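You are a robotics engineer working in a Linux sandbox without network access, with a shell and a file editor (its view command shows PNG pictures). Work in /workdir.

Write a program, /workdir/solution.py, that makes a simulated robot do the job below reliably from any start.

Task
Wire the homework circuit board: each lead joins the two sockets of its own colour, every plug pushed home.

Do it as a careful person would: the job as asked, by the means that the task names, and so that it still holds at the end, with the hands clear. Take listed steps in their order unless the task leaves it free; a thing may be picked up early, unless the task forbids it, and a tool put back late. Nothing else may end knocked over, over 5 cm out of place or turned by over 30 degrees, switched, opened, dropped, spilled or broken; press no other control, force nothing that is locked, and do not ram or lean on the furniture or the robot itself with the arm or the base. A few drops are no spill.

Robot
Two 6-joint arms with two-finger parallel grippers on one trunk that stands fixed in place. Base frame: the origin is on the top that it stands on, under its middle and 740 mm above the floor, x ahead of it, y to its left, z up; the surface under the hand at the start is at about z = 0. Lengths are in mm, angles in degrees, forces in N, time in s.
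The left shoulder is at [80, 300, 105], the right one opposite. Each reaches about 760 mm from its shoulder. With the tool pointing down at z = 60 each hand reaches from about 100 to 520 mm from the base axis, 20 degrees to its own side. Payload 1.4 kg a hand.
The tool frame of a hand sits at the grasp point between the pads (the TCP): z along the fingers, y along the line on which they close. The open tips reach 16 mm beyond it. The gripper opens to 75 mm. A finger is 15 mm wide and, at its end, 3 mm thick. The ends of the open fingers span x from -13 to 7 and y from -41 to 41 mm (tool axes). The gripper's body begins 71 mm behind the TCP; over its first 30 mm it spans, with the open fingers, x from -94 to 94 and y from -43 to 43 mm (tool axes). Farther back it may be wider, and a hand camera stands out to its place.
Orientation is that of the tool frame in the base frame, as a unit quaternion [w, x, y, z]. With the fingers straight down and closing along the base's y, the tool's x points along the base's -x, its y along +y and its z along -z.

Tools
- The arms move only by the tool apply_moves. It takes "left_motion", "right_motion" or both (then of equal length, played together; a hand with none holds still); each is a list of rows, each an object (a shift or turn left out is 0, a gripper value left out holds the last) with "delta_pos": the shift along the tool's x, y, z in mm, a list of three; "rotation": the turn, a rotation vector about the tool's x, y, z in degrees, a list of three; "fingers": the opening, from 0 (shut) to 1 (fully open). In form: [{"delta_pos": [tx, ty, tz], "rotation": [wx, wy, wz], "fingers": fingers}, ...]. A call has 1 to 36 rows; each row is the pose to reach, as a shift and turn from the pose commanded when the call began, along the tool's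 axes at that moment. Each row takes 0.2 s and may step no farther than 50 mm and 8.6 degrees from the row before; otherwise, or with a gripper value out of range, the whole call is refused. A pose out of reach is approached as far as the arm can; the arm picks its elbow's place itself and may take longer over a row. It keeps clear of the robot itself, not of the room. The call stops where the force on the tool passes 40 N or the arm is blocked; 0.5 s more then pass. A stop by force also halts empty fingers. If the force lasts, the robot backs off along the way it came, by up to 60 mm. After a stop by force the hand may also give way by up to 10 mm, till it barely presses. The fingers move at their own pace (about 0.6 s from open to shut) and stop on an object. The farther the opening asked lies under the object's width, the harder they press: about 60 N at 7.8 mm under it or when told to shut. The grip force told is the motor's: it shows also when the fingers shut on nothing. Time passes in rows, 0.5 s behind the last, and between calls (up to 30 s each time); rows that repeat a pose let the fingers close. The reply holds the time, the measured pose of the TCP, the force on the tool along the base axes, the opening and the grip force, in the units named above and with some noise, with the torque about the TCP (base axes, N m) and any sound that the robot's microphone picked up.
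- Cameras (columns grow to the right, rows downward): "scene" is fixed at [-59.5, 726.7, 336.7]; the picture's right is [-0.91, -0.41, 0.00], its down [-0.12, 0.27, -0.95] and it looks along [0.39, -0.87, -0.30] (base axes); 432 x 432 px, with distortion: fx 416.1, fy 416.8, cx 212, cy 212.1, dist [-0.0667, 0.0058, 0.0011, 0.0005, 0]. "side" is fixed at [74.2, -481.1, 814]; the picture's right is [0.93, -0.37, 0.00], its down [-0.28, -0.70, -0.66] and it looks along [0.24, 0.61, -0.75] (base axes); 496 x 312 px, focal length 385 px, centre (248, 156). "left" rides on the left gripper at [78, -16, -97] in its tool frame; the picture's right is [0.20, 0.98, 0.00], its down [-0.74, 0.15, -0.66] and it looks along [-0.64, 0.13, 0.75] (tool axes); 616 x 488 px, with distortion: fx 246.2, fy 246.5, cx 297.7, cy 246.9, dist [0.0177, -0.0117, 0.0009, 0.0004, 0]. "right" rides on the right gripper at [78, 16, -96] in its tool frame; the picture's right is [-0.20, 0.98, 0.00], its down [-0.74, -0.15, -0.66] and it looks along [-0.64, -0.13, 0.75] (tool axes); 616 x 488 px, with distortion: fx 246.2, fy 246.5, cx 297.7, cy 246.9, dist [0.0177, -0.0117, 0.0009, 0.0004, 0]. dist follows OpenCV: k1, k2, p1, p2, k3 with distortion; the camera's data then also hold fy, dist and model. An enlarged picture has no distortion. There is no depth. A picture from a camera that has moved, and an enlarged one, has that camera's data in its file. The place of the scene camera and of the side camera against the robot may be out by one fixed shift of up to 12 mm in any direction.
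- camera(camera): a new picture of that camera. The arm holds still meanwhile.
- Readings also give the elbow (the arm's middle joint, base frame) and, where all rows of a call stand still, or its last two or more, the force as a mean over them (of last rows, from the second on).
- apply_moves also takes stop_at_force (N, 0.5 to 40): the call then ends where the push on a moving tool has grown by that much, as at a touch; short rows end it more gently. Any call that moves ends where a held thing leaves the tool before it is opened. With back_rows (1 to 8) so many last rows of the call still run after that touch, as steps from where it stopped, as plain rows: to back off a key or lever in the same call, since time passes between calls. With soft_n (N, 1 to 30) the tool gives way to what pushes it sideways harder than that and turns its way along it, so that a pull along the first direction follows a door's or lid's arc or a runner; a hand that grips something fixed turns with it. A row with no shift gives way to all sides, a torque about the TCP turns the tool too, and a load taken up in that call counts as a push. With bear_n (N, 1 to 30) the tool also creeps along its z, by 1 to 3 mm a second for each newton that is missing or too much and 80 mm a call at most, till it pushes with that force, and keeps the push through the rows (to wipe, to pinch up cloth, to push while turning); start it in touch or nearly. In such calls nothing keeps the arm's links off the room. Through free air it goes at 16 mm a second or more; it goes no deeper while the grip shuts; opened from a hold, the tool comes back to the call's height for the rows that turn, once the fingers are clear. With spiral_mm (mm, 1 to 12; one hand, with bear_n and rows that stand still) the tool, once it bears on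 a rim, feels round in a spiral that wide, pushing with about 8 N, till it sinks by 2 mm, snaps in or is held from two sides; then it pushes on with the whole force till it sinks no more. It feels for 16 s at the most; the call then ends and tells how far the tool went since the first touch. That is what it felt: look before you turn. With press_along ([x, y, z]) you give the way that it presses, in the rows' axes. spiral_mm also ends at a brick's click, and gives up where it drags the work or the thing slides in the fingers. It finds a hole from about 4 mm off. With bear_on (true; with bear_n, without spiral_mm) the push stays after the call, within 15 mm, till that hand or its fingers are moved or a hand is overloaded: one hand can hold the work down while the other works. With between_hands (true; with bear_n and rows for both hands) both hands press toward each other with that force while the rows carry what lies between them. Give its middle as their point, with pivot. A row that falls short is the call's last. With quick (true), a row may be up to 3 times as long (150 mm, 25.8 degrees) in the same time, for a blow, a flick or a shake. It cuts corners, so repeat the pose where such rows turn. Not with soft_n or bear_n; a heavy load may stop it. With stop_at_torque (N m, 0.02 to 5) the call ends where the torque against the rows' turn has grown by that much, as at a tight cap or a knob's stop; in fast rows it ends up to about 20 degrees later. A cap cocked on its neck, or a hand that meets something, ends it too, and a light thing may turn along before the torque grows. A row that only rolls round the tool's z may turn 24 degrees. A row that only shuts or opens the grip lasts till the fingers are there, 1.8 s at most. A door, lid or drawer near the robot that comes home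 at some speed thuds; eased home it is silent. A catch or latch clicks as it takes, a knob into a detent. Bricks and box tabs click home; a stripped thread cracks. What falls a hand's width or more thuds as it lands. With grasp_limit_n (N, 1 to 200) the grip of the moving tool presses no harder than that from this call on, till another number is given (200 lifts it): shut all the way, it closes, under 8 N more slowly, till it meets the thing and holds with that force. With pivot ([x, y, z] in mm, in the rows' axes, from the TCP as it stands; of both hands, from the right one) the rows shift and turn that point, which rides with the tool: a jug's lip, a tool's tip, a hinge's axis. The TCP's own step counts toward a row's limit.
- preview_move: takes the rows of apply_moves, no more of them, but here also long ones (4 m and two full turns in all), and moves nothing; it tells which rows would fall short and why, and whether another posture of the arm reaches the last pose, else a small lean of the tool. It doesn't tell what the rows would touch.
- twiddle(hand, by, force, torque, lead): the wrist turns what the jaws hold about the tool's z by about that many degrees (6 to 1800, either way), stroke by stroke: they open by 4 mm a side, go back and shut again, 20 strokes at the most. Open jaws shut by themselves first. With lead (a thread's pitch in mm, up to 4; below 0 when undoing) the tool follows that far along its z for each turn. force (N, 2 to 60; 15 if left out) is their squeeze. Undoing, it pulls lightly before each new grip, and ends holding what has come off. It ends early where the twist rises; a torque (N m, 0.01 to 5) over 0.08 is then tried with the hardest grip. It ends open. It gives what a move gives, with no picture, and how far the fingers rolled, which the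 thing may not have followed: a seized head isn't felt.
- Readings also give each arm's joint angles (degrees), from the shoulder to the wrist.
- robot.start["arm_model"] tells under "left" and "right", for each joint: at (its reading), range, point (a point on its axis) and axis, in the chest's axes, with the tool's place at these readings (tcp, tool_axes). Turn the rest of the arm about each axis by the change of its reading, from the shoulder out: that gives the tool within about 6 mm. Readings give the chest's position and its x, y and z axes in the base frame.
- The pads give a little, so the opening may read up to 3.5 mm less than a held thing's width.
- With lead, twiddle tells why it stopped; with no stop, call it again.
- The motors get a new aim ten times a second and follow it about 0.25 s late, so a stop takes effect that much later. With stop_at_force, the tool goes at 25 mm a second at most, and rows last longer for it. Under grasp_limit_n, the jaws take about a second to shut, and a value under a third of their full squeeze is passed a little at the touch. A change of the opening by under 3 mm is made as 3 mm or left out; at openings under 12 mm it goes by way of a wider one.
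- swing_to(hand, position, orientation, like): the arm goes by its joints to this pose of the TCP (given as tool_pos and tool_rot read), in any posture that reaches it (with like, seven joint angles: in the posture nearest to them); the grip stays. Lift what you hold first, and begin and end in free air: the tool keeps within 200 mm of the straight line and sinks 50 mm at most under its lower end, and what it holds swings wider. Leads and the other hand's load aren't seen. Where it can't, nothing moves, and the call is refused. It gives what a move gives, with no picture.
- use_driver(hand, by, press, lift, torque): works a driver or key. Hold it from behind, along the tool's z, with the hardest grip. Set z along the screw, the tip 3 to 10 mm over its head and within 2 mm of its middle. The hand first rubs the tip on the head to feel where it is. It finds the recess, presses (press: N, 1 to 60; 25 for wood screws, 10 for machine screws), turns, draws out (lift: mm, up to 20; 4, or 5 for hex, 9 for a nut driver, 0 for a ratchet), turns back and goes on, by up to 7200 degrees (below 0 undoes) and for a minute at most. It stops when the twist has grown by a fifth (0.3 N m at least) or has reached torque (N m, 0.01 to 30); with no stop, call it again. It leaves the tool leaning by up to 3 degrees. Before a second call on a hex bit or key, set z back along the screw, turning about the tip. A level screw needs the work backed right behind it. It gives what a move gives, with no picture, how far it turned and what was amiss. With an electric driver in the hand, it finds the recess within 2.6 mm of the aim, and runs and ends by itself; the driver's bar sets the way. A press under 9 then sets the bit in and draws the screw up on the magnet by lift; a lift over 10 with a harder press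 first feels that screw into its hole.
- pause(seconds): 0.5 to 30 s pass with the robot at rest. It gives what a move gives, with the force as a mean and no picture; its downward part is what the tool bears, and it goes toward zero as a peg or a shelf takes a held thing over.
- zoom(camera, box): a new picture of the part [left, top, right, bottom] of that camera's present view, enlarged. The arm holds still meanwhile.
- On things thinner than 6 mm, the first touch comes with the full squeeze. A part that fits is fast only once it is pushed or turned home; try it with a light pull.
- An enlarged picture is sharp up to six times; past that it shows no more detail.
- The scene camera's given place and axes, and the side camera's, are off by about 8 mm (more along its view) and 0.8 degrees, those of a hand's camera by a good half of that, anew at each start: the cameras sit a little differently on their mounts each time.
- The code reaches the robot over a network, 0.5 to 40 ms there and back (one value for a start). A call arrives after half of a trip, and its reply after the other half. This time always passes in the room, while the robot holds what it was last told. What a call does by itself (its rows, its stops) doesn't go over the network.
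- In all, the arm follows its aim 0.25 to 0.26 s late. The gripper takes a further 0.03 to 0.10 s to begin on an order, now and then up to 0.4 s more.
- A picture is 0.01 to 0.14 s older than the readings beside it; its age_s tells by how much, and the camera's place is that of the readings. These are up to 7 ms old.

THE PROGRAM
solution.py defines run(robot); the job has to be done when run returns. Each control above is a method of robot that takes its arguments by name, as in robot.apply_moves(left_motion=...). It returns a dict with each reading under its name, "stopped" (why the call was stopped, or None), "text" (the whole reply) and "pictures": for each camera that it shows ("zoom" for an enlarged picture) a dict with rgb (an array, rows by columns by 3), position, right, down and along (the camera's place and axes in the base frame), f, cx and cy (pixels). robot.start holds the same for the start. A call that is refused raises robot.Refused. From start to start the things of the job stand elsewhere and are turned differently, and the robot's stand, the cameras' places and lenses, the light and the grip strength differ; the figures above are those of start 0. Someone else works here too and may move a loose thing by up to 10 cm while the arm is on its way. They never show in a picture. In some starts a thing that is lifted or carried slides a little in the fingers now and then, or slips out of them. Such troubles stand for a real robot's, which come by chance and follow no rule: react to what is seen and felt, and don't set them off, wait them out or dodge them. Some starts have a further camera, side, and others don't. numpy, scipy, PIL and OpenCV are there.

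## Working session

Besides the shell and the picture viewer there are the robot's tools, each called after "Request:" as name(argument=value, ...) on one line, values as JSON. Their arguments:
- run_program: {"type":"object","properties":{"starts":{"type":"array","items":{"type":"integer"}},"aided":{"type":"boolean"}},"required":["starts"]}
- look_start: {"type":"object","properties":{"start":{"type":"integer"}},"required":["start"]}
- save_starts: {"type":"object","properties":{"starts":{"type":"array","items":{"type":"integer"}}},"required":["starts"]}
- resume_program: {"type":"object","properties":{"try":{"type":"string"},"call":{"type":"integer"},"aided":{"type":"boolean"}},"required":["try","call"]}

Start 0 reads:
time_s: 0.0
left_tool_pos: [398.7, 297.0, 113.7]
left_tool_rot: [-0.009, 0.0, 1.0, -0.001]
left_ft_force: [-0.4, -0.4, -0.5]
left_ft_torque: [-0.01, 0.0, 0.0]
left_width: 75.1
left_finger_force: 0.0
left_joint angles: [0.4, 25.8, 0.0, 75.5, 79.7, 89.9, 0.3]
left_elbow: [195.0, 299.1, 343.1]
right_tool_pos: [397.8, -296.1, 125.4]
right_tool_rot: [-0.013, -0.002, 1.0, 0.005]
right_ft_force: [0.5, 0.7, 0.5]
right_ft_torque: [-0.01, 0.02, -0.01]
right_width: 75.1
right_finger_force: 0.1
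right_joint angles: [0.4, 26.4, 0.0, 72.2, 82.9, 89.4, 0.2]
right_elbow: [196.8, -299.0, 341.9]
chest position: [-0.0, 0.1, 104.9]
chest axes: [[1.0, 0.0, 0.0], [0.0, 1.0, 0.0], [0.0, 0.0, 1.0]]
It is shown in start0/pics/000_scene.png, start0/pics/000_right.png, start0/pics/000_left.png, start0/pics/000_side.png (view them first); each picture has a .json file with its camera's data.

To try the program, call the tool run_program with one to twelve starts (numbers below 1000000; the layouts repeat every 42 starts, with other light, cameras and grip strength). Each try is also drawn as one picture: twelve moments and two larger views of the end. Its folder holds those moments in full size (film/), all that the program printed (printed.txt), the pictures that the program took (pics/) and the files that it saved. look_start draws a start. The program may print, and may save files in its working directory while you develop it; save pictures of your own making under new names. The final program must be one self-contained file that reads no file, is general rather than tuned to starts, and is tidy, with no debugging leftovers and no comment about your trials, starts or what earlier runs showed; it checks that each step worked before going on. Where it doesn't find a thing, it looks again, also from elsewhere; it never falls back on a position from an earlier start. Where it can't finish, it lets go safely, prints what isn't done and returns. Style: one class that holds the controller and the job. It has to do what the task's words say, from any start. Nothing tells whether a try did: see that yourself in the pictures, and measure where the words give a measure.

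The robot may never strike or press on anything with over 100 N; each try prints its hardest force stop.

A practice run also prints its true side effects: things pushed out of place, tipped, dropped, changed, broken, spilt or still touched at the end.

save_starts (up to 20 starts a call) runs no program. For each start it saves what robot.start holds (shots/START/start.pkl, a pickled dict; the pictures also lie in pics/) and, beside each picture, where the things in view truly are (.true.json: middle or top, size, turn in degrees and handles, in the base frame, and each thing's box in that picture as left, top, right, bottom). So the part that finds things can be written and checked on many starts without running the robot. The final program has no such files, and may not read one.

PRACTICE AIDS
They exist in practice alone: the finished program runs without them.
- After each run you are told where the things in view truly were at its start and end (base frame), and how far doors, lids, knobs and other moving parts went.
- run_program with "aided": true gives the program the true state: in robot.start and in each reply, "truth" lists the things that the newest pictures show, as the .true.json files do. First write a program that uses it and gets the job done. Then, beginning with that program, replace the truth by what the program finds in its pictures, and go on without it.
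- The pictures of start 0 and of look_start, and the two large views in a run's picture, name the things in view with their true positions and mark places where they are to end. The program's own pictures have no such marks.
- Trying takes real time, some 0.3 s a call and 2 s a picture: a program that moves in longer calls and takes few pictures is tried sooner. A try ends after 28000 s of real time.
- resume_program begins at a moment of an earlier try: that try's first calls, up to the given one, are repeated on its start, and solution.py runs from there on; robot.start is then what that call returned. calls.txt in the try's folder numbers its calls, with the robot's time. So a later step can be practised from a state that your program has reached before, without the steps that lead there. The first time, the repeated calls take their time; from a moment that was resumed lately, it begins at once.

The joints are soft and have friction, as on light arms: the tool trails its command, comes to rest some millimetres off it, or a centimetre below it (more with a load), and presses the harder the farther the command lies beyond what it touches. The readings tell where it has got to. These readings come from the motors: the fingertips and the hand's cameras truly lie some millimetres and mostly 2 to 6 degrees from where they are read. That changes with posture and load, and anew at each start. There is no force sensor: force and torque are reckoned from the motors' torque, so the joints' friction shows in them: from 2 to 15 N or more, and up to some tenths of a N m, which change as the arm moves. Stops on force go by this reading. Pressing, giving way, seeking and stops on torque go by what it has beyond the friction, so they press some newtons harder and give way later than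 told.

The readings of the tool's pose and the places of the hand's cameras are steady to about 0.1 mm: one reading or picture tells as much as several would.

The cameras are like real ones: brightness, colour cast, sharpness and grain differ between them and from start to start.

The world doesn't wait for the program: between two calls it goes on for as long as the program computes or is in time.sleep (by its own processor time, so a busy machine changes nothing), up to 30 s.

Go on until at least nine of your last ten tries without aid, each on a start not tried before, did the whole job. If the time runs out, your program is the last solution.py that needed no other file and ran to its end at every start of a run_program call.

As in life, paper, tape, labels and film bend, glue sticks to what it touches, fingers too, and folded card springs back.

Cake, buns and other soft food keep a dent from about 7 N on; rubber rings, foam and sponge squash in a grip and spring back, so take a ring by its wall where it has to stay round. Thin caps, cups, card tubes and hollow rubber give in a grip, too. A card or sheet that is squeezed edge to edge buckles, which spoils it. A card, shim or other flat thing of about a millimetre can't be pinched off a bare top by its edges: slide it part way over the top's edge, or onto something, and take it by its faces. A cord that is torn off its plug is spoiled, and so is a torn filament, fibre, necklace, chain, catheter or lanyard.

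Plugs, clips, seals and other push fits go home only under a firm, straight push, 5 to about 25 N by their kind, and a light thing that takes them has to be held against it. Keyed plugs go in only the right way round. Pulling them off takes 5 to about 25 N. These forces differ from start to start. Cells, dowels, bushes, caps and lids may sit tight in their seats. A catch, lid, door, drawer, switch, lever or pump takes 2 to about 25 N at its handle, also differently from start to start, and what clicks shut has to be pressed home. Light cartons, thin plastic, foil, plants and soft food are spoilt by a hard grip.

```bash
cd /workdir; ls -laR . | head -50; cat start0/pics/*.json; nproc; free -g; python3 -c "import cv2, scipy, numpy; print(cv2.__version__, scipy.__version__, numpy.__version__)"; pip list 2>/dev/null
```

```text
.:
total 16
drwxr-xr-x  4 agent agent 4096 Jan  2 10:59 .
drwxr-xr-x 22 root  root  4096 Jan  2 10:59 ..
drwxr-xr-x  2 agent agent 4096 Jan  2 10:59 pics
drwxr-xr-x  3 agent agent 4096 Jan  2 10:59 start0

./pics:
total 8
drwxr-xr-x 2 agent agent 4096 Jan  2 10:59 .
drwxr-xr-x 4 agent agent 4096 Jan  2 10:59 ..

./start0:
total 12
drwxr-xr-x 3 agent agent 4096 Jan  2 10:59 .
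drwxr-xr-x 4 agent agent 4096 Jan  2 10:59 ..
drwxr-xr-x 2 agent agent 4096 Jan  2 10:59 pics

./start0/pics:
total 1244
drwxr-xr-x 2 agent agent   4096 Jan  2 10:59 .
drwxr-xr-x 3 agent agent   4096 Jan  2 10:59 ..
-rw-r--r-- 1 agent agent    272 Jan  1  1970 000_left.json
-rw-r--r-- 1 agent agent 353773 Jan  1  1970 000_left.png
-rw-r--r-- 1 agent agent    275 Jan  1  1970 000_right.json
-rw-r--r-- 1 agent agent 313329 Jan  1  1970 000_right.png
-rw-r--r-- 1 agent agent    274 Jan  1  1970 000_scene.json
-rw-r--r-- 1 agent agent 303797 Jan  1  1970 000_scene.png
-rw-r--r-- 1 agent agent    195 Jan  1  1970 000_side.json
-rw-r--r-- 1 agent agent 269870 Jan  1  1970 000_side.png
{"position": [323.0, 280.6, 213.4], "right": [-0.2021, 0.9794, 0.0012], "down": [0.7506, 0.1541, 0.6425], "along": [0.629, 0.1308, -0.7663], "f": 246.2, "cx": 297.7, "cy": 246.9, "fy": 246.5, "dist": [0.0177, -0.0117, 0.0009, 0.0004, 0], "model": "radial", "age_s": 0.034}{"position": [321.4, -281.1, 223.1], "right": [0.2005, 0.9797, 0.0041], "down": [0.7567, -0.1575, 0.6346], "along": [0.6223, -0.1242, -0.7729], "f": 246.2, "cx": 297.7, "cy": 246.9, "fy": 246.5, "dist": [0.0177, -0.0117, 0.0009, 0.0004, 0], "model": "radial", "age_s": 0.033}{"position": [-59.5, 726.7, 336.7], "right": [-0.9119, -0.4104, 0.0], "down": [-0.1237, 0.2748, -0.9535], "along": [0.3913, -0.8695, -0.3014], "f": 416.1, "cx": 212.0, "cy": 212.1, "fy": 416.8, "dist": [-0.0667, 0.0058, 0.0011, 0.0005, 0], "model": "radial", "age_s": 0.038}{"position": [74.2, -481.1, 814.0], "right": [0.9297, -0.3683, 0.0], "down": [-0.2763, -0.6975, -0.6612], "along": [0.2435, 0.6147, -0.7502], "f": 385.3, "cx": 248.0, "cy": 156.0, "age_s": 0.032}2
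               total        used        free      shared  buff/cache   available
Mem:               3           0           3           0           0           3
Swap:              0           0           0
4.12.0 1.16.1 2.3.5
```

View /workdir/start0/pics/000_scene.png

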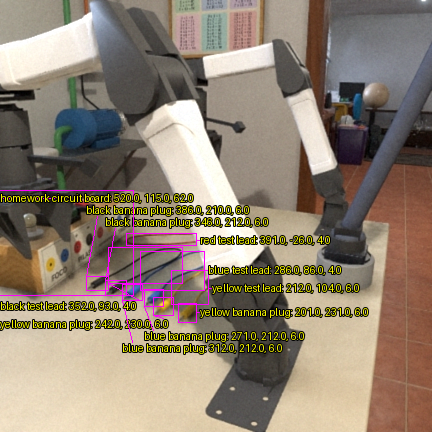

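View /workdir/start0/pics/000_right.png

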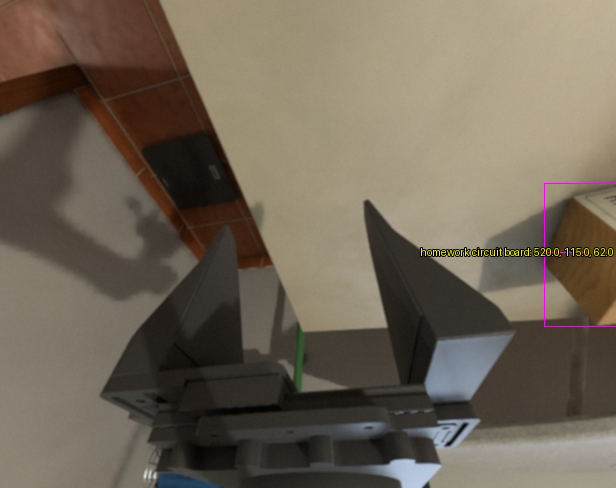

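View /workdir/start0/pics/000_left.png

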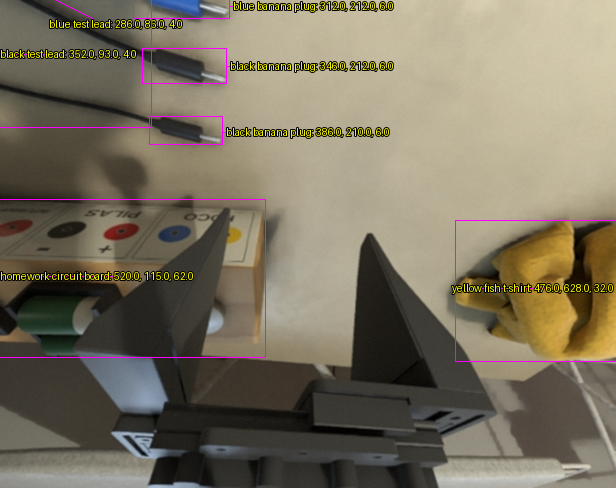

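View /workdir/start0/pics/000_side.png

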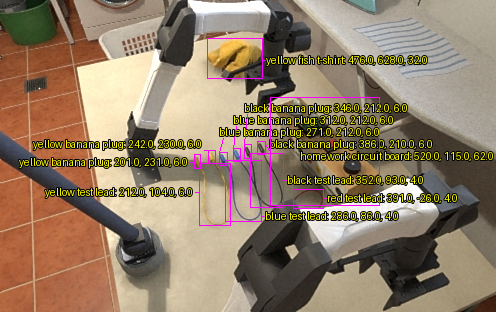

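Request:
save_starts(starts=[0,1,2,3,4,5,6,7,8,9,10,11,12,13,14,15,16,17,18,19])

```text
shots/0: start.pkl, pics/000_scene.true.json, pics/000_right.true.json, pics/000_left.true.json, pics/000_side.true.json
shots/1: start.pkl, pics/000_scene.true.json, pics/000_right.true.json, pics/000_left.true.json, pics/000_side.true.json
shots/2: start.pkl, pics/000_scene.true.json, pics/000_right.true.json, pics/000_left.true.json, pics/000_side.true.json
shots/3: start.pkl, pics/000_scene.true.json, pics/000_right.true.json, pics/000_left.true.json, pics/000_side.true.json
shots/4: start.pkl, pics/000_scene.true.json, pics/000_right.true.json, pics/000_left.true.json, pics/000_side.true.json
shots/5: start.pkl, pics/000_scene.true.json, pics/000_right.true.json, pics/000_left.true.json, pics/000_side.true.json
shots/6: start.pkl, pics/000_scene.true.json, pics/000_right.true.json, pics/000_left.true.json, pics/000_side.true.json
shots/7: start.pkl, pics/000_scene.true.json, pics/000_right.true.json, pics/000_left.true.json, pics/000_side.true.json
shots/8: start.pkl, pics/000_scene.true.json, pics/000_right.true.json, pics/000_left.true.json, pics/000_side.true.json
shots/9: start.pkl, pics/000_scene.true.json, pics/000_right.true.json, pics/000_left.true.json, pics/000_side.true.json
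shots/10: start.pkl, pics/000_scene.true.json, pics/000_right.true.json, pics/000_left.true.json, pics/000_side.true.json
shots/11: start.pkl, pics/000_scene.true.json, pics/000_right.true.json, pics/000_left.true.json, pics/000_side.true.json
shots/12: start.pkl, pics/000_scene.true.json, pics/000_right.true.json, pics/000_left.true.json, pics/000_side.true.json
shots/13: start.pkl, pics/000_scene.true.json, pics/000_right.true.json, pics/000_left.true.json, pics/000_side.true.json
shots/14: start.pkl, pics/000_scene.true.json, pics/000_right.true.json, pics/000_left.true.json, pics/000_side.true.json
shots/15: start.pkl, pics/000_scene.true.json, pics/000_right.true.json, pics/000_left.true.json, pics/000_side.true.json
shots/16: start.pkl, pics/000_scene.true.json, pics/000_right.true.json, pics/000_left.true.json, pics/000_side.true.json
shots/17: start.pkl, pics/000_scene.true.json, pics/000_right.true.json, pics/000_left.true.json, pics/000_side.true.json
shots/18: start.pkl, pics/000_scene.true.json, pics/000_right.true.json, pics/000_left.true.json, pics/000_side.true.json
shots/19: start.pkl, pics/000_scene.true.json, pics/000_right.true.json, pics/000_left.true.json, pics/000_side.true.json
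```

Request:
save_starts(starts=[20,21,22,23,24,25,26,27,28,29])

```text
shots/20: start.pkl, pics/000_scene.true.json, pics/000_right.true.json, pics/000_left.true.json, pics/000_side.true.json
shots/21: start.pkl, pics/000_scene.true.json, pics/000_right.true.json, pics/000_left.true.json, pics/000_side.true.json
shots/22: start.pkl, pics/000_scene.true.json, pics/000_right.true.json, pics/000_left.true.json, pics/000_side.true.json
shots/23: start.pkl, pics/000_scene.true.json, pics/000_right.true.json, pics/000_left.true.json, pics/000_side.true.json
shots/24: start.pkl, pics/000_scene.true.json, pics/000_right.true.json, pics/000_left.true.json, pics/000_side.true.json
shots/25: start.pkl, pics/000_scene.true.json, pics/000_right.true.json, pics/000_left.true.json, pics/000_side.true.json
shots/26: start.pkl, pics/000_scene.true.json, pics/000_right.true.json, pics/000_left.true.json, pics/000_side.true.json
shots/27: start.pkl, pics/000_scene.true.json, pics/000_right.true.json, pics/000_left.true.json, pics/000_side.true.json
shots/28: start.pkl, pics/000_scene.true.json, pics/000_right.true.json, pics/000_left.true.json, pics/000_side.true.json
shots/29: start.pkl, pics/000_scene.true.json, pics/000_right.true.json, pics/000_left.true.json, pics/000_side.true.json
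```

```bash
cd /workdir; ls shots/0 shots/0/pics; for c in scene side left right; do echo $c; cat shots/0/pics/000_$c.true.json; echo; done; python3 -c "
import pickle
d=pickle.load(open('shots/0/start.pkl','rb'))
for k,v in d.items():
    if k=='pictures':
        for c,p in v.items(): print(c,{kk:(vv if kk!='rgb' else vv.shape) for kk,vv in p.items()})
    else: print(k,repr(v))
"
```

```text
shots/0:
pics
start.pkl

shots/0/pics:
000_left.json
000_left.png
000_left.true.json
000_right.json
000_right.png
000_right.true.json
000_scene.json
000_scene.png
000_scene.true.json
000_side.json
000_side.png
000_side.true.json
scene
{"time_s": 0.0, "things": [{"name": "yellow test lead", "centre": [212.0, 104.0, 6.0], "corners": [[212.0, 16.0, 2.0], [242.0, 206.0, 6.0], [200.0, 208.0, 6.0], [177.0, 24.0, 2.0]], "top_z": 11.0, "box": [171, 270, 208, 304]}, {"name": "yellow banana plug", "centre": [201.0, 231.0, 6.0], "size": [12.0, 12.0, 52.0], "yaw": -1.0, "tilt": 90, "foot_top_z": [-2.0, 15.0], "box": [178, 303, 196, 322]}, {"name": "yellow banana plug", "centre": [242.0, 230.0, 6.0], "size": [12.0, 12.0, 52.0], "yaw": -1.0, "tilt": 90, "foot_top_z": [-3.0, 15.0], "box": [153, 297, 173, 315]}, {"name": "blue test lead", "centre": [286.0, 86.0, 4.0], "corners": [[290.0, 0.0, 2.0], [312.0, 188.0, 6.0], [271.0, 188.0, 6.0], [256.0, 6.0, 2.0]], "top_z": 8.0, "box": [140, 251, 204, 290]}, {"name": "blue banana plug", "centre": [271.0, 212.0, 6.0], "size": [12.0, 12.0, 52.0], "yaw": 0.0, "tilt": 90, "foot_top_z": [-3.0, 15.0], "box": [144, 289, 163, 306]}, {"name": "blue banana plug", "centre": [312.0, 212.0, 6.0], "size": [12.0, 12.0, 52.0], "yaw": 0.0, "tilt": 90, "foot_top_z": [-2.0, 15.0], "box": [122, 284, 142, 300]}, {"name": "red test lead", "centre": [391.0, -26.0, 4.0], "corners":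 [[320.0, -87.0, 6.0], [466.0, -10.0, 2.0], [450.0, 22.0, 2.0], [299.0, -51.0, 6.0]], "top_z": 8.0, "box": [126, 233, 196, 245]}, {"name": "black test lead", "centre": [352.0, 93.0, 4.0], "corners": [[360.0, 16.0, 2.0], [385.0, 186.0, 6.0], [344.0, 189.0, 6.0], [322.0, 22.0, 5.0]], "top_z": 6.0, "box": [108, 247, 182, 283]}, {"name": "black banana plug", "centre": [346.0, 212.0, 6.0], "size": [12.0, 12.0, 52.0], "yaw": -3.0, "tilt": 90, "foot_top_z": [-2.0, 15.0], "box": [105, 280, 126, 295]}, {"name": "black banana plug", "centre": [386.0, 210.0, 6.0], "size": [12.0, 12.0, 52.0], "yaw": -3.0, "tilt": 90, "foot_top_z": [-2.0, 15.0], "box": [86, 276, 108, 290]}, {"name": "homework circuit board", "centre": [520.0, 115.0, 62.0], "size": [340.0, 100.0, 124.0], "yaw": -82.0, "tilt": 0, "foot_top_z": [0.0, 124.0], "box": [-11, 190, 133, 295]}, {"name": "yellow fish t-shirt", "centre": [476.0, 628.0, 32.0], "corners": [[523.0, 530.0, 11.0], [574.0, 684.0, 7.0], [386.0, 708.0, 3.0], [399.0, 576.0, 3.0]], "top_z": 103.0, "own_corners": [[458.0, 619.0, 21.0], [479.0, 613.0, 1.0], [495.0, 688.0, 1.0], [500.0, 523.0, 8.0]], "lies_open": 0.19, "neck": [538.0, 624.0, 1.0]}]}
side
{"time_s": 0.0, "things": [{"name": "yellow test lead", "centre": [212.0, 104.0, 6.0], "corners": [[212.0, 16.0, 2.0], [242.0, 206.0, 6.0], [200.0, 208.0, 6.0], [177.0, 24.0, 2.0]], "top_z": 11.0, "box": [199, 163, 230, 225]}, {"name": "yellow banana plug", "centre": [201.0, 231.0, 6.0], "size": [12.0, 12.0, 52.0], "yaw": -1.0, "tilt": 90, "foot_top_z": [-2.0, 15.0], "box": [194, 154, 200, 168]}, {"name": "yellow banana plug", "centre": [242.0, 230.0, 6.0], "size": [12.0, 12.0, 52.0], "yaw": -1.0, "tilt": 90, "foot_top_z": [-3.0, 15.0], "box": [208, 150, 215, 163]}, {"name": "blue test lead", "centre": [286.0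, 86.0, 4.0], "corners": [[290.0, 0.0, 2.0], [312.0, 188.0, 6.0], [271.0, 188.0, 6.0], [256.0, 6.0, 2.0]], "top_z": 8.0, "box": [225, 160, 261, 221]}, {"name": "blue banana plug", "centre": [271.0, 212.0, 6.0], "size": [12.0, 12.0, 52.0], "yaw": 0.0, "tilt": 90, "foot_top_z": [-3.0, 15.0], "box": [219, 152, 227, 165]}, {"name": "blue banana plug", "centre": [312.0, 212.0, 6.0], "size": [12.0, 12.0, 52.0], "yaw": 0.0, "tilt": 90, "foot_top_z": [-2.0, 15.0], "box": [233, 148, 240, 161]}, {"name": "red test lead", "centre": [391.0, -26.0, 4.0], "corners": [[320.0, -87.0, 6.0], [466.0, -10.0, 2.0], [450.0, 22.0, 2.0], [299.0, -51.0, 6.0]], "top_z": 8.0, "box": [293, 189, 323, 208]}, {"name": "black test lead", "centre": [352.0, 93.0, 4.0], "corners": [[360.0, 16.0, 2.0], [385.0, 186.0, 6.0], [344.0, 189.0, 6.0], [322.0, 22.0, 5.0]], "top_z": 6.0, "box": [250, 153, 283, 207]}, {"name": "black banana plug", "centre": [346.0, 212.0, 6.0], "size": [12.0, 12.0, 52.0], "yaw": -3.0, "tilt": 90, "foot_top_z": [-2.0, 15.0], "box": [244, 144, 251, 158]}, {"name": "black banana plug", "centre": [386.0, 210.0, 6.0], "size": [12.0, 12.0, 52.0], "yaw": -3.0, "tilt": 90, "foot_top_z": [-2.0, 15.0], "box": [257, 141, 265, 154]}, {"name": "homework circuit board", "centre": [520.0, 115.0, 62.0], "size": [340.0, 100.0, 124.0], "yaw": -82.0, "tilt": 0, "foot_top_z": [0.0, 124.0], "box": [270, 97, 379, 205]}, {"name": "yellow fish t-shirt", "centre": [476.0, 628.0, 32.0], "corners": [[523.0, 530.0, 11.0], [574.0, 684.0, 7.0], [386.0, 708.0, 3.0], [399.0, 576.0, 3.0]], "top_z": 103.0, "own_corners": [[458.0, 619.0, 21.0], [479.0, 613.0, 1.0], [495.0, 688.0, 1.0], [500.0, 523.0, 8.0]], "lies_open": 0.19, "neck": [538.0, 624.0, 1.0], "box": [207, 38, 262, 78]}]}
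left
{"time_s": 0.0, "things": [{"name": "yellow test lead", "centre": [212.0, 104.0, 6.0], "corners": [[212.0, 16.0, 2.0], [242.0, 206.0, 6.0], [200.0, 208.0, 6.0], [177.0, 24.0, 2.0]], "top_z": 11.0}, {"name": "yellow banana plug", "centre": [201.0, 231.0, 6.0], "size": [12.0, 12.0, 52.0], "yaw": -1.0, "tilt": 90, "foot_top_z": [-2.0, 15.0]}, {"name": "yellow banana plug", "centre": [242.0, 230.0, 6.0], "size": [12.0, 12.0, 52.0], "yaw": -1.0, "tilt": 90, "foot_top_z": [-3.0, 15.0]}, {"name": "blue test lead", "centre": [286.0, 86.0, 4.0], "corners": [[290.0, 0.0, 2.0], [312.0, 188.0, 6.0], [271.0, 188.0, 6.0], [256.0, 6.0, 2.0]], "top_z": 8.0, "box": [49, -19, 136, -4]}, {"name": "blue banana plug", "centre": [271.0, 212.0, 6.0], "size": [12.0, 12.0, 52.0], "yaw": 0.0, "tilt": 90, "foot_top_z": [-3.0, 15.0]}, {"name": "blue banana plug", "centre": [312.0, 212.0, 6.0], "size": [12.0, 12.0, 52.0], "yaw": 0.0, "tilt": 90, "foot_top_z": [-2.0, 15.0], "box": [133, -21, 229, 18]}, {"name": "red test lead", "centre": [391.0, -26.0, 4.0], "corners": [[320.0, -87.0, 6.0], [466.0, -10.0, 2.0], [450.0, 22.0, 2.0], [299.0, -51.0, 6.0]], "top_z": 8.0}, {"name": "black test lead", "centre": [352.0, 93.0, 4.0], "corners": [[360.0, 16.0, 2.0], [385.0, 186.0, 6.0], [344.0, 189.0, 6.0], [322.0, 22.0, 5.0]], "top_z": 6.0, "box": [-34, -19, 151, 127]}, {"name": "black banana plug", "centre": [346.0, 212.0, 6.0], "size": [12.0, 12.0, 52.0], "yaw": -3.0, "tilt": 90, "foot_top_z": [-2.0, 15.0], "box": [142, 48, 226, 83]}, {"name": "black banana plug", "centre": [386.0, 210.0, 6.0], "size": [12.0, 12.0, 52.0], "yaw": -3.0, "tilt": 90, "foot_top_z": [-2.0, 15.0], "box": [149, 116, 222, 144]}, {"name": "homework circuit board", "centre": [520.0, 115.0, 62.0], "size": [340.0, 100.0, 124.0], "yaw":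 -82.0, "tilt": 0, "foot_top_z": [0.0, 124.0], "box": [-36, 199, 265, 357]}, {"name": "yellow fish t-shirt", "centre": [476.0, 628.0, 32.0], "corners": [[523.0, 530.0, 11.0], [574.0, 684.0, 7.0], [386.0, 708.0, 3.0], [399.0, 576.0, 3.0]], "top_z": 103.0, "own_corners": [[458.0, 619.0, 21.0], [479.0, 613.0, 1.0], [495.0, 688.0, 1.0], [500.0, 523.0, 8.0]], "lies_open": 0.19, "neck": [538.0, 624.0, 1.0], "box": [455, 220, 633, 361]}]}
right
{"time_s": 0.0, "things": [{"name": "yellow test lead", "centre": [212.0, 104.0, 6.0], "corners": [[212.0, 16.0, 2.0], [242.0, 206.0, 6.0], [200.0, 208.0, 6.0], [177.0, 24.0, 2.0]], "top_z": 11.0}, {"name": "yellow banana plug", "centre": [201.0, 231.0, 6.0], "size": [12.0, 12.0, 52.0], "yaw": -1.0, "tilt": 90, "foot_top_z": [-2.0, 15.0]}, {"name": "yellow banana plug", "centre": [242.0, 230.0, 6.0], "size": [12.0, 12.0, 52.0], "yaw": -1.0, "tilt": 90, "foot_top_z": [-3.0, 15.0]}, {"name": "blue test lead", "centre": [286.0, 86.0, 4.0], "corners": [[290.0, 0.0, 2.0], [312.0, 188.0, 6.0], [271.0, 188.0, 6.0], [256.0, 6.0, 2.0]], "top_z": 8.0}, {"name": "blue banana plug", "centre": [271.0, 212.0, 6.0], "size": [12.0, 12.0, 52.0], "yaw": 0.0, "tilt": 90, "foot_top_z": [-3.0, 15.0]}, {"name": "blue banana plug", "centre": [312.0, 212.0, 6.0], "size": [12.0, 12.0, 52.0], "yaw": 0.0, "tilt": 90, "foot_top_z": [-2.0, 15.0]}, {"name": "red test lead", "centre": [391.0, -26.0, 4.0], "corners": [[320.0, -87.0, 6.0], [466.0, -10.0, 2.0], [450.0, 22.0, 2.0], [299.0, -51.0, 6.0]], "top_z": 8.0}, {"name": "black test lead", "centre": [352.0, 93.0, 4.0], "corners": [[360.0, 16.0, 2.0], [385.0, 186.0, 6.0], [344.0, 189.0, 6.0], [322.0, 22.0, 5.0]], "top_z": 6.0}, {"name": "black banana plug", "centre": [346.0, 212.0, 6.0], "size": [12.0, 12.0, 52.0], "yaw":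 -3.0, "tilt": 90, "foot_top_z": [-2.0, 15.0]}, {"name": "black banana plug", "centre": [386.0, 210.0, 6.0], "size": [12.0, 12.0, 52.0], "yaw": -3.0, "tilt": 90, "foot_top_z": [-2.0, 15.0]}, {"name": "homework circuit board", "centre": [520.0, 115.0, 62.0], "size": [340.0, 100.0, 124.0], "yaw": -82.0, "tilt": 0, "foot_top_z": [0.0, 124.0], "box": [544, 183, 632, 326]}, {"name": "yellow fish t-shirt", "centre": [476.0, 628.0, 32.0], "corners": [[523.0, 530.0, 11.0], [574.0, 684.0, 7.0], [386.0, 708.0, 3.0], [399.0, 576.0, 3.0]], "top_z": 103.0, "own_corners": [[458.0, 619.0, 21.0], [479.0, 613.0, 1.0], [495.0, 688.0, 1.0], [500.0, 523.0, 8.0]], "lies_open": 0.19, "neck": [538.0, 624.0, 1.0]}]}
stopped None
text 'time_s: 0.0\nleft_tool_pos: [398.7, 297.0, 113.7]\nleft_tool_rot: [-0.009, 0.0, 1.0, -0.001]\nleft_ft_force: [-0.4, -0.4, -0.5]\nleft_ft_torque: [-0.01, 0.0, 0.0]\nleft_width: 75.1\nleft_finger_force: 0.0\nleft_joint angles: [0.4, 25.8, 0.0, 75.5, 79.7, 89.9, 0.3]\nleft_elbow: [195.0, 299.1, 343.1]\nright_tool_pos: [397.8, -296.1, 125.4]\nright_tool_rot: [-0.013, -0.002, 1.0, 0.005]\nright_ft_force: [0.5, 0.7, 0.5]\nright_ft_torque: [-0.01, 0.02, -0.01]\nright_width: 75.1\nright_finger_force: 0.1\nright_joint angles: [0.4, 26.4, 0.0, 72.2, 82.9, 89.4, 0.2]\nright_elbow: [196.8, -299.0, 341.9]\nchest position: [-0.0, 0.1, 104.9]\nchest axes: [[1.0, 0.0, 0.0], [0.0, 1.0, 0.0], [0.0, 0.0, 1.0]]'
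time_s 0.0
left_tool_pos [398.7, 297.0, 113.7]
left_tool_rot [-0.009, 0.0, 1.0, -0.001]
left_ft_force [-0.4, -0.4, -0.5]
left_ft_torque [-0.01, 0.0, 0.0]
left_width 75.1
left_finger_force 0.0
left_joint angles [0.4, 25.8, 0.0, 75.5, 79.7, 89.9, 0.3]
left_elbow [195.0, 299.1, 343.1]
right_tool_pos [397.8, -296.1, 125.4]
right_tool_rot [-0.013, -0.002, 1.0, 0.005]
right_ft_force [0.5, 0.7, 0.5]
right_ft_torque [-0.01, 0.02, -0.01]
right_width 75.1
right_finger_force 0.1
right_joint angles [0.4, 26.4, 0.0, 72.2, 82.9, 89.4, 0.2]
right_elbow [196.8, -299.0, 341.9]
chest position [-0.0, 0.1, 104.9]
chest axes [[1.0, 0.0, 0.0], [0.0, 1.0, 0.0], [0.0, 0.0, 1.0]]
scene {'position': array([-59.5, 726.7, 336.7]), 'right': array([-0.9119, -0.4104,  0.    ]), 'down': array([-0.1237,  0.2748, -0.9535]), 'along': array([ 0.3913, -0.8695, -0.3014]), 'f': 416.1, 'cx': 212.0, 'cy': 212.1, 'fy': 416.8, 'dist': array([-0.0667,  0.0058,  0.0011,  0.0005,  0.    ]), 'model': 'radial', 'age_s': 0.038, 'rgb': (432, 432, 3)}
right {'position': array([ 321.4, -281.1,  223.1]), 'right': array([0.2005, 0.9797, 0.0041]), 'down': array([ 0.7567, -0.1575,  0.6346]), 'along': array([ 0.6223, -0.1242, -0.7729]), 'f': 246.2, 'cx': 297.7, 'cy': 246.9, 'fy': 246.5, 'dist': array([ 0.0177, -0.0117,  0.0009,  0.0004,  0.    ]), 'model': 'radial', 'age_s': 0.033, 'rgb': (488, 616, 3)}
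left {'position': array([323. , 280.6, 213.4]), 'right': array([-0.2021,  0.9794,  0.0012]), 'down': array([0.7506, 0.1541, 0.6425]), 'along': array([ 0.629 ,  0.1308, -0.7663]), 'f': 246.2, 'cx': 297.7, 'cy': 246.9, 'fy': 246.5, 'dist': array([ 0.0177, -0.0117,  0.0009,  0.0004,  0.    ]), 'model': 'radial', 'age_s': 0.034, 'rgb': (488, 616, 3)}
side {'position': array([  74.2, -481.1,  814. ]), 'right': array([ 0.9297, -0.3683,  0.    ]), 'down': array([-0.2763, -0.6975, -0.6612]), 'along': array([ 0.2435,  0.6147, -0.7502]), 'f': 385.3, 'cx': 248.0, 'cy': 156.0, 'age_s': 0.032, 'rgb': (312, 496, 3)}
arm_model {'left': {'at': [0.37, 25.83, 0.0, 75.49, 79.71, 89.85, 0.34], 'range': [[-148.0, 173.0], [-88.0, 118.0], [0.0, 0.0], [2.0, 175.0], [-88.0, 88.0], [2.0, 178.0], [-118.0, 118.0]], 'point': [[60.0, 300.0, -40.9], [80.0, 299.8, 0.0], [80.0, 299.8, 0.0], [195.0, 299.1, 237.7], [447.0, 297.5, 248.4], [485.2, 297.3, 173.7], [445.1, 297.5, 139.1]], 'axis': [[0.0, 0.0, -1.0], [0.0064, 1.0, 0.0], [0.0, 0.0, 0.0], [0.0064, 1.0, 0.0], [0.0064, 1.0, 0.0], [0.9998, -0.0064, -0.018], [0.018, 0.0025, 0.9998]], 'slides': [False, False, False, False, False, False, False], 'tcp': [398.7, 297.1, 8.9], 'tool_axes': [[-0.9998, 0.0004, 0.018], [0.0004, 1.0, -0.0025], [-0.018, -0.0025, -0.9998]]}, 'right': {'at': [0.37, 26.36, 0.0, 72.24, 82.94, 89.41, 0.21], 'range': [[-148.0, 173.0], [-88.0, 118.0], [0.0, 0.0], [2.0, 175.0], [-88.0, 88.0], [2.0, 178.0], [-118.0, 118.0]], 'point': [[60.0, -300.0, -40.9], [80.0, -299.8, 0.0], [80.0, -299.8, 0.0], [197.2, -299.1, 236.6], [448.4, -297.5, 259.3], [485.9, -297.3, 184.2], [445.5, -297.2, 150.0]], 'axis': [[0.0, 0.0, 1.0], [-0.0064, 1.0, 0.0], [0.0, 0.0, 0.0], [-0.0064, 1.0, 0.0], [-0.0064, 1.0, 0.0], [-0.9996, -0.0064, 0.027], [-0.027, 0.0101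, -0.9996]], 'slides': [False, False, False, False, False, False, False], 'tcp': [397.9, -296.0, 20.3], 'tool_axes': [[-0.9996, -0.0028, 0.027], [-0.0025, 0.9999, 0.0102], [-0.027, 0.0101, -0.9996]]}}
```

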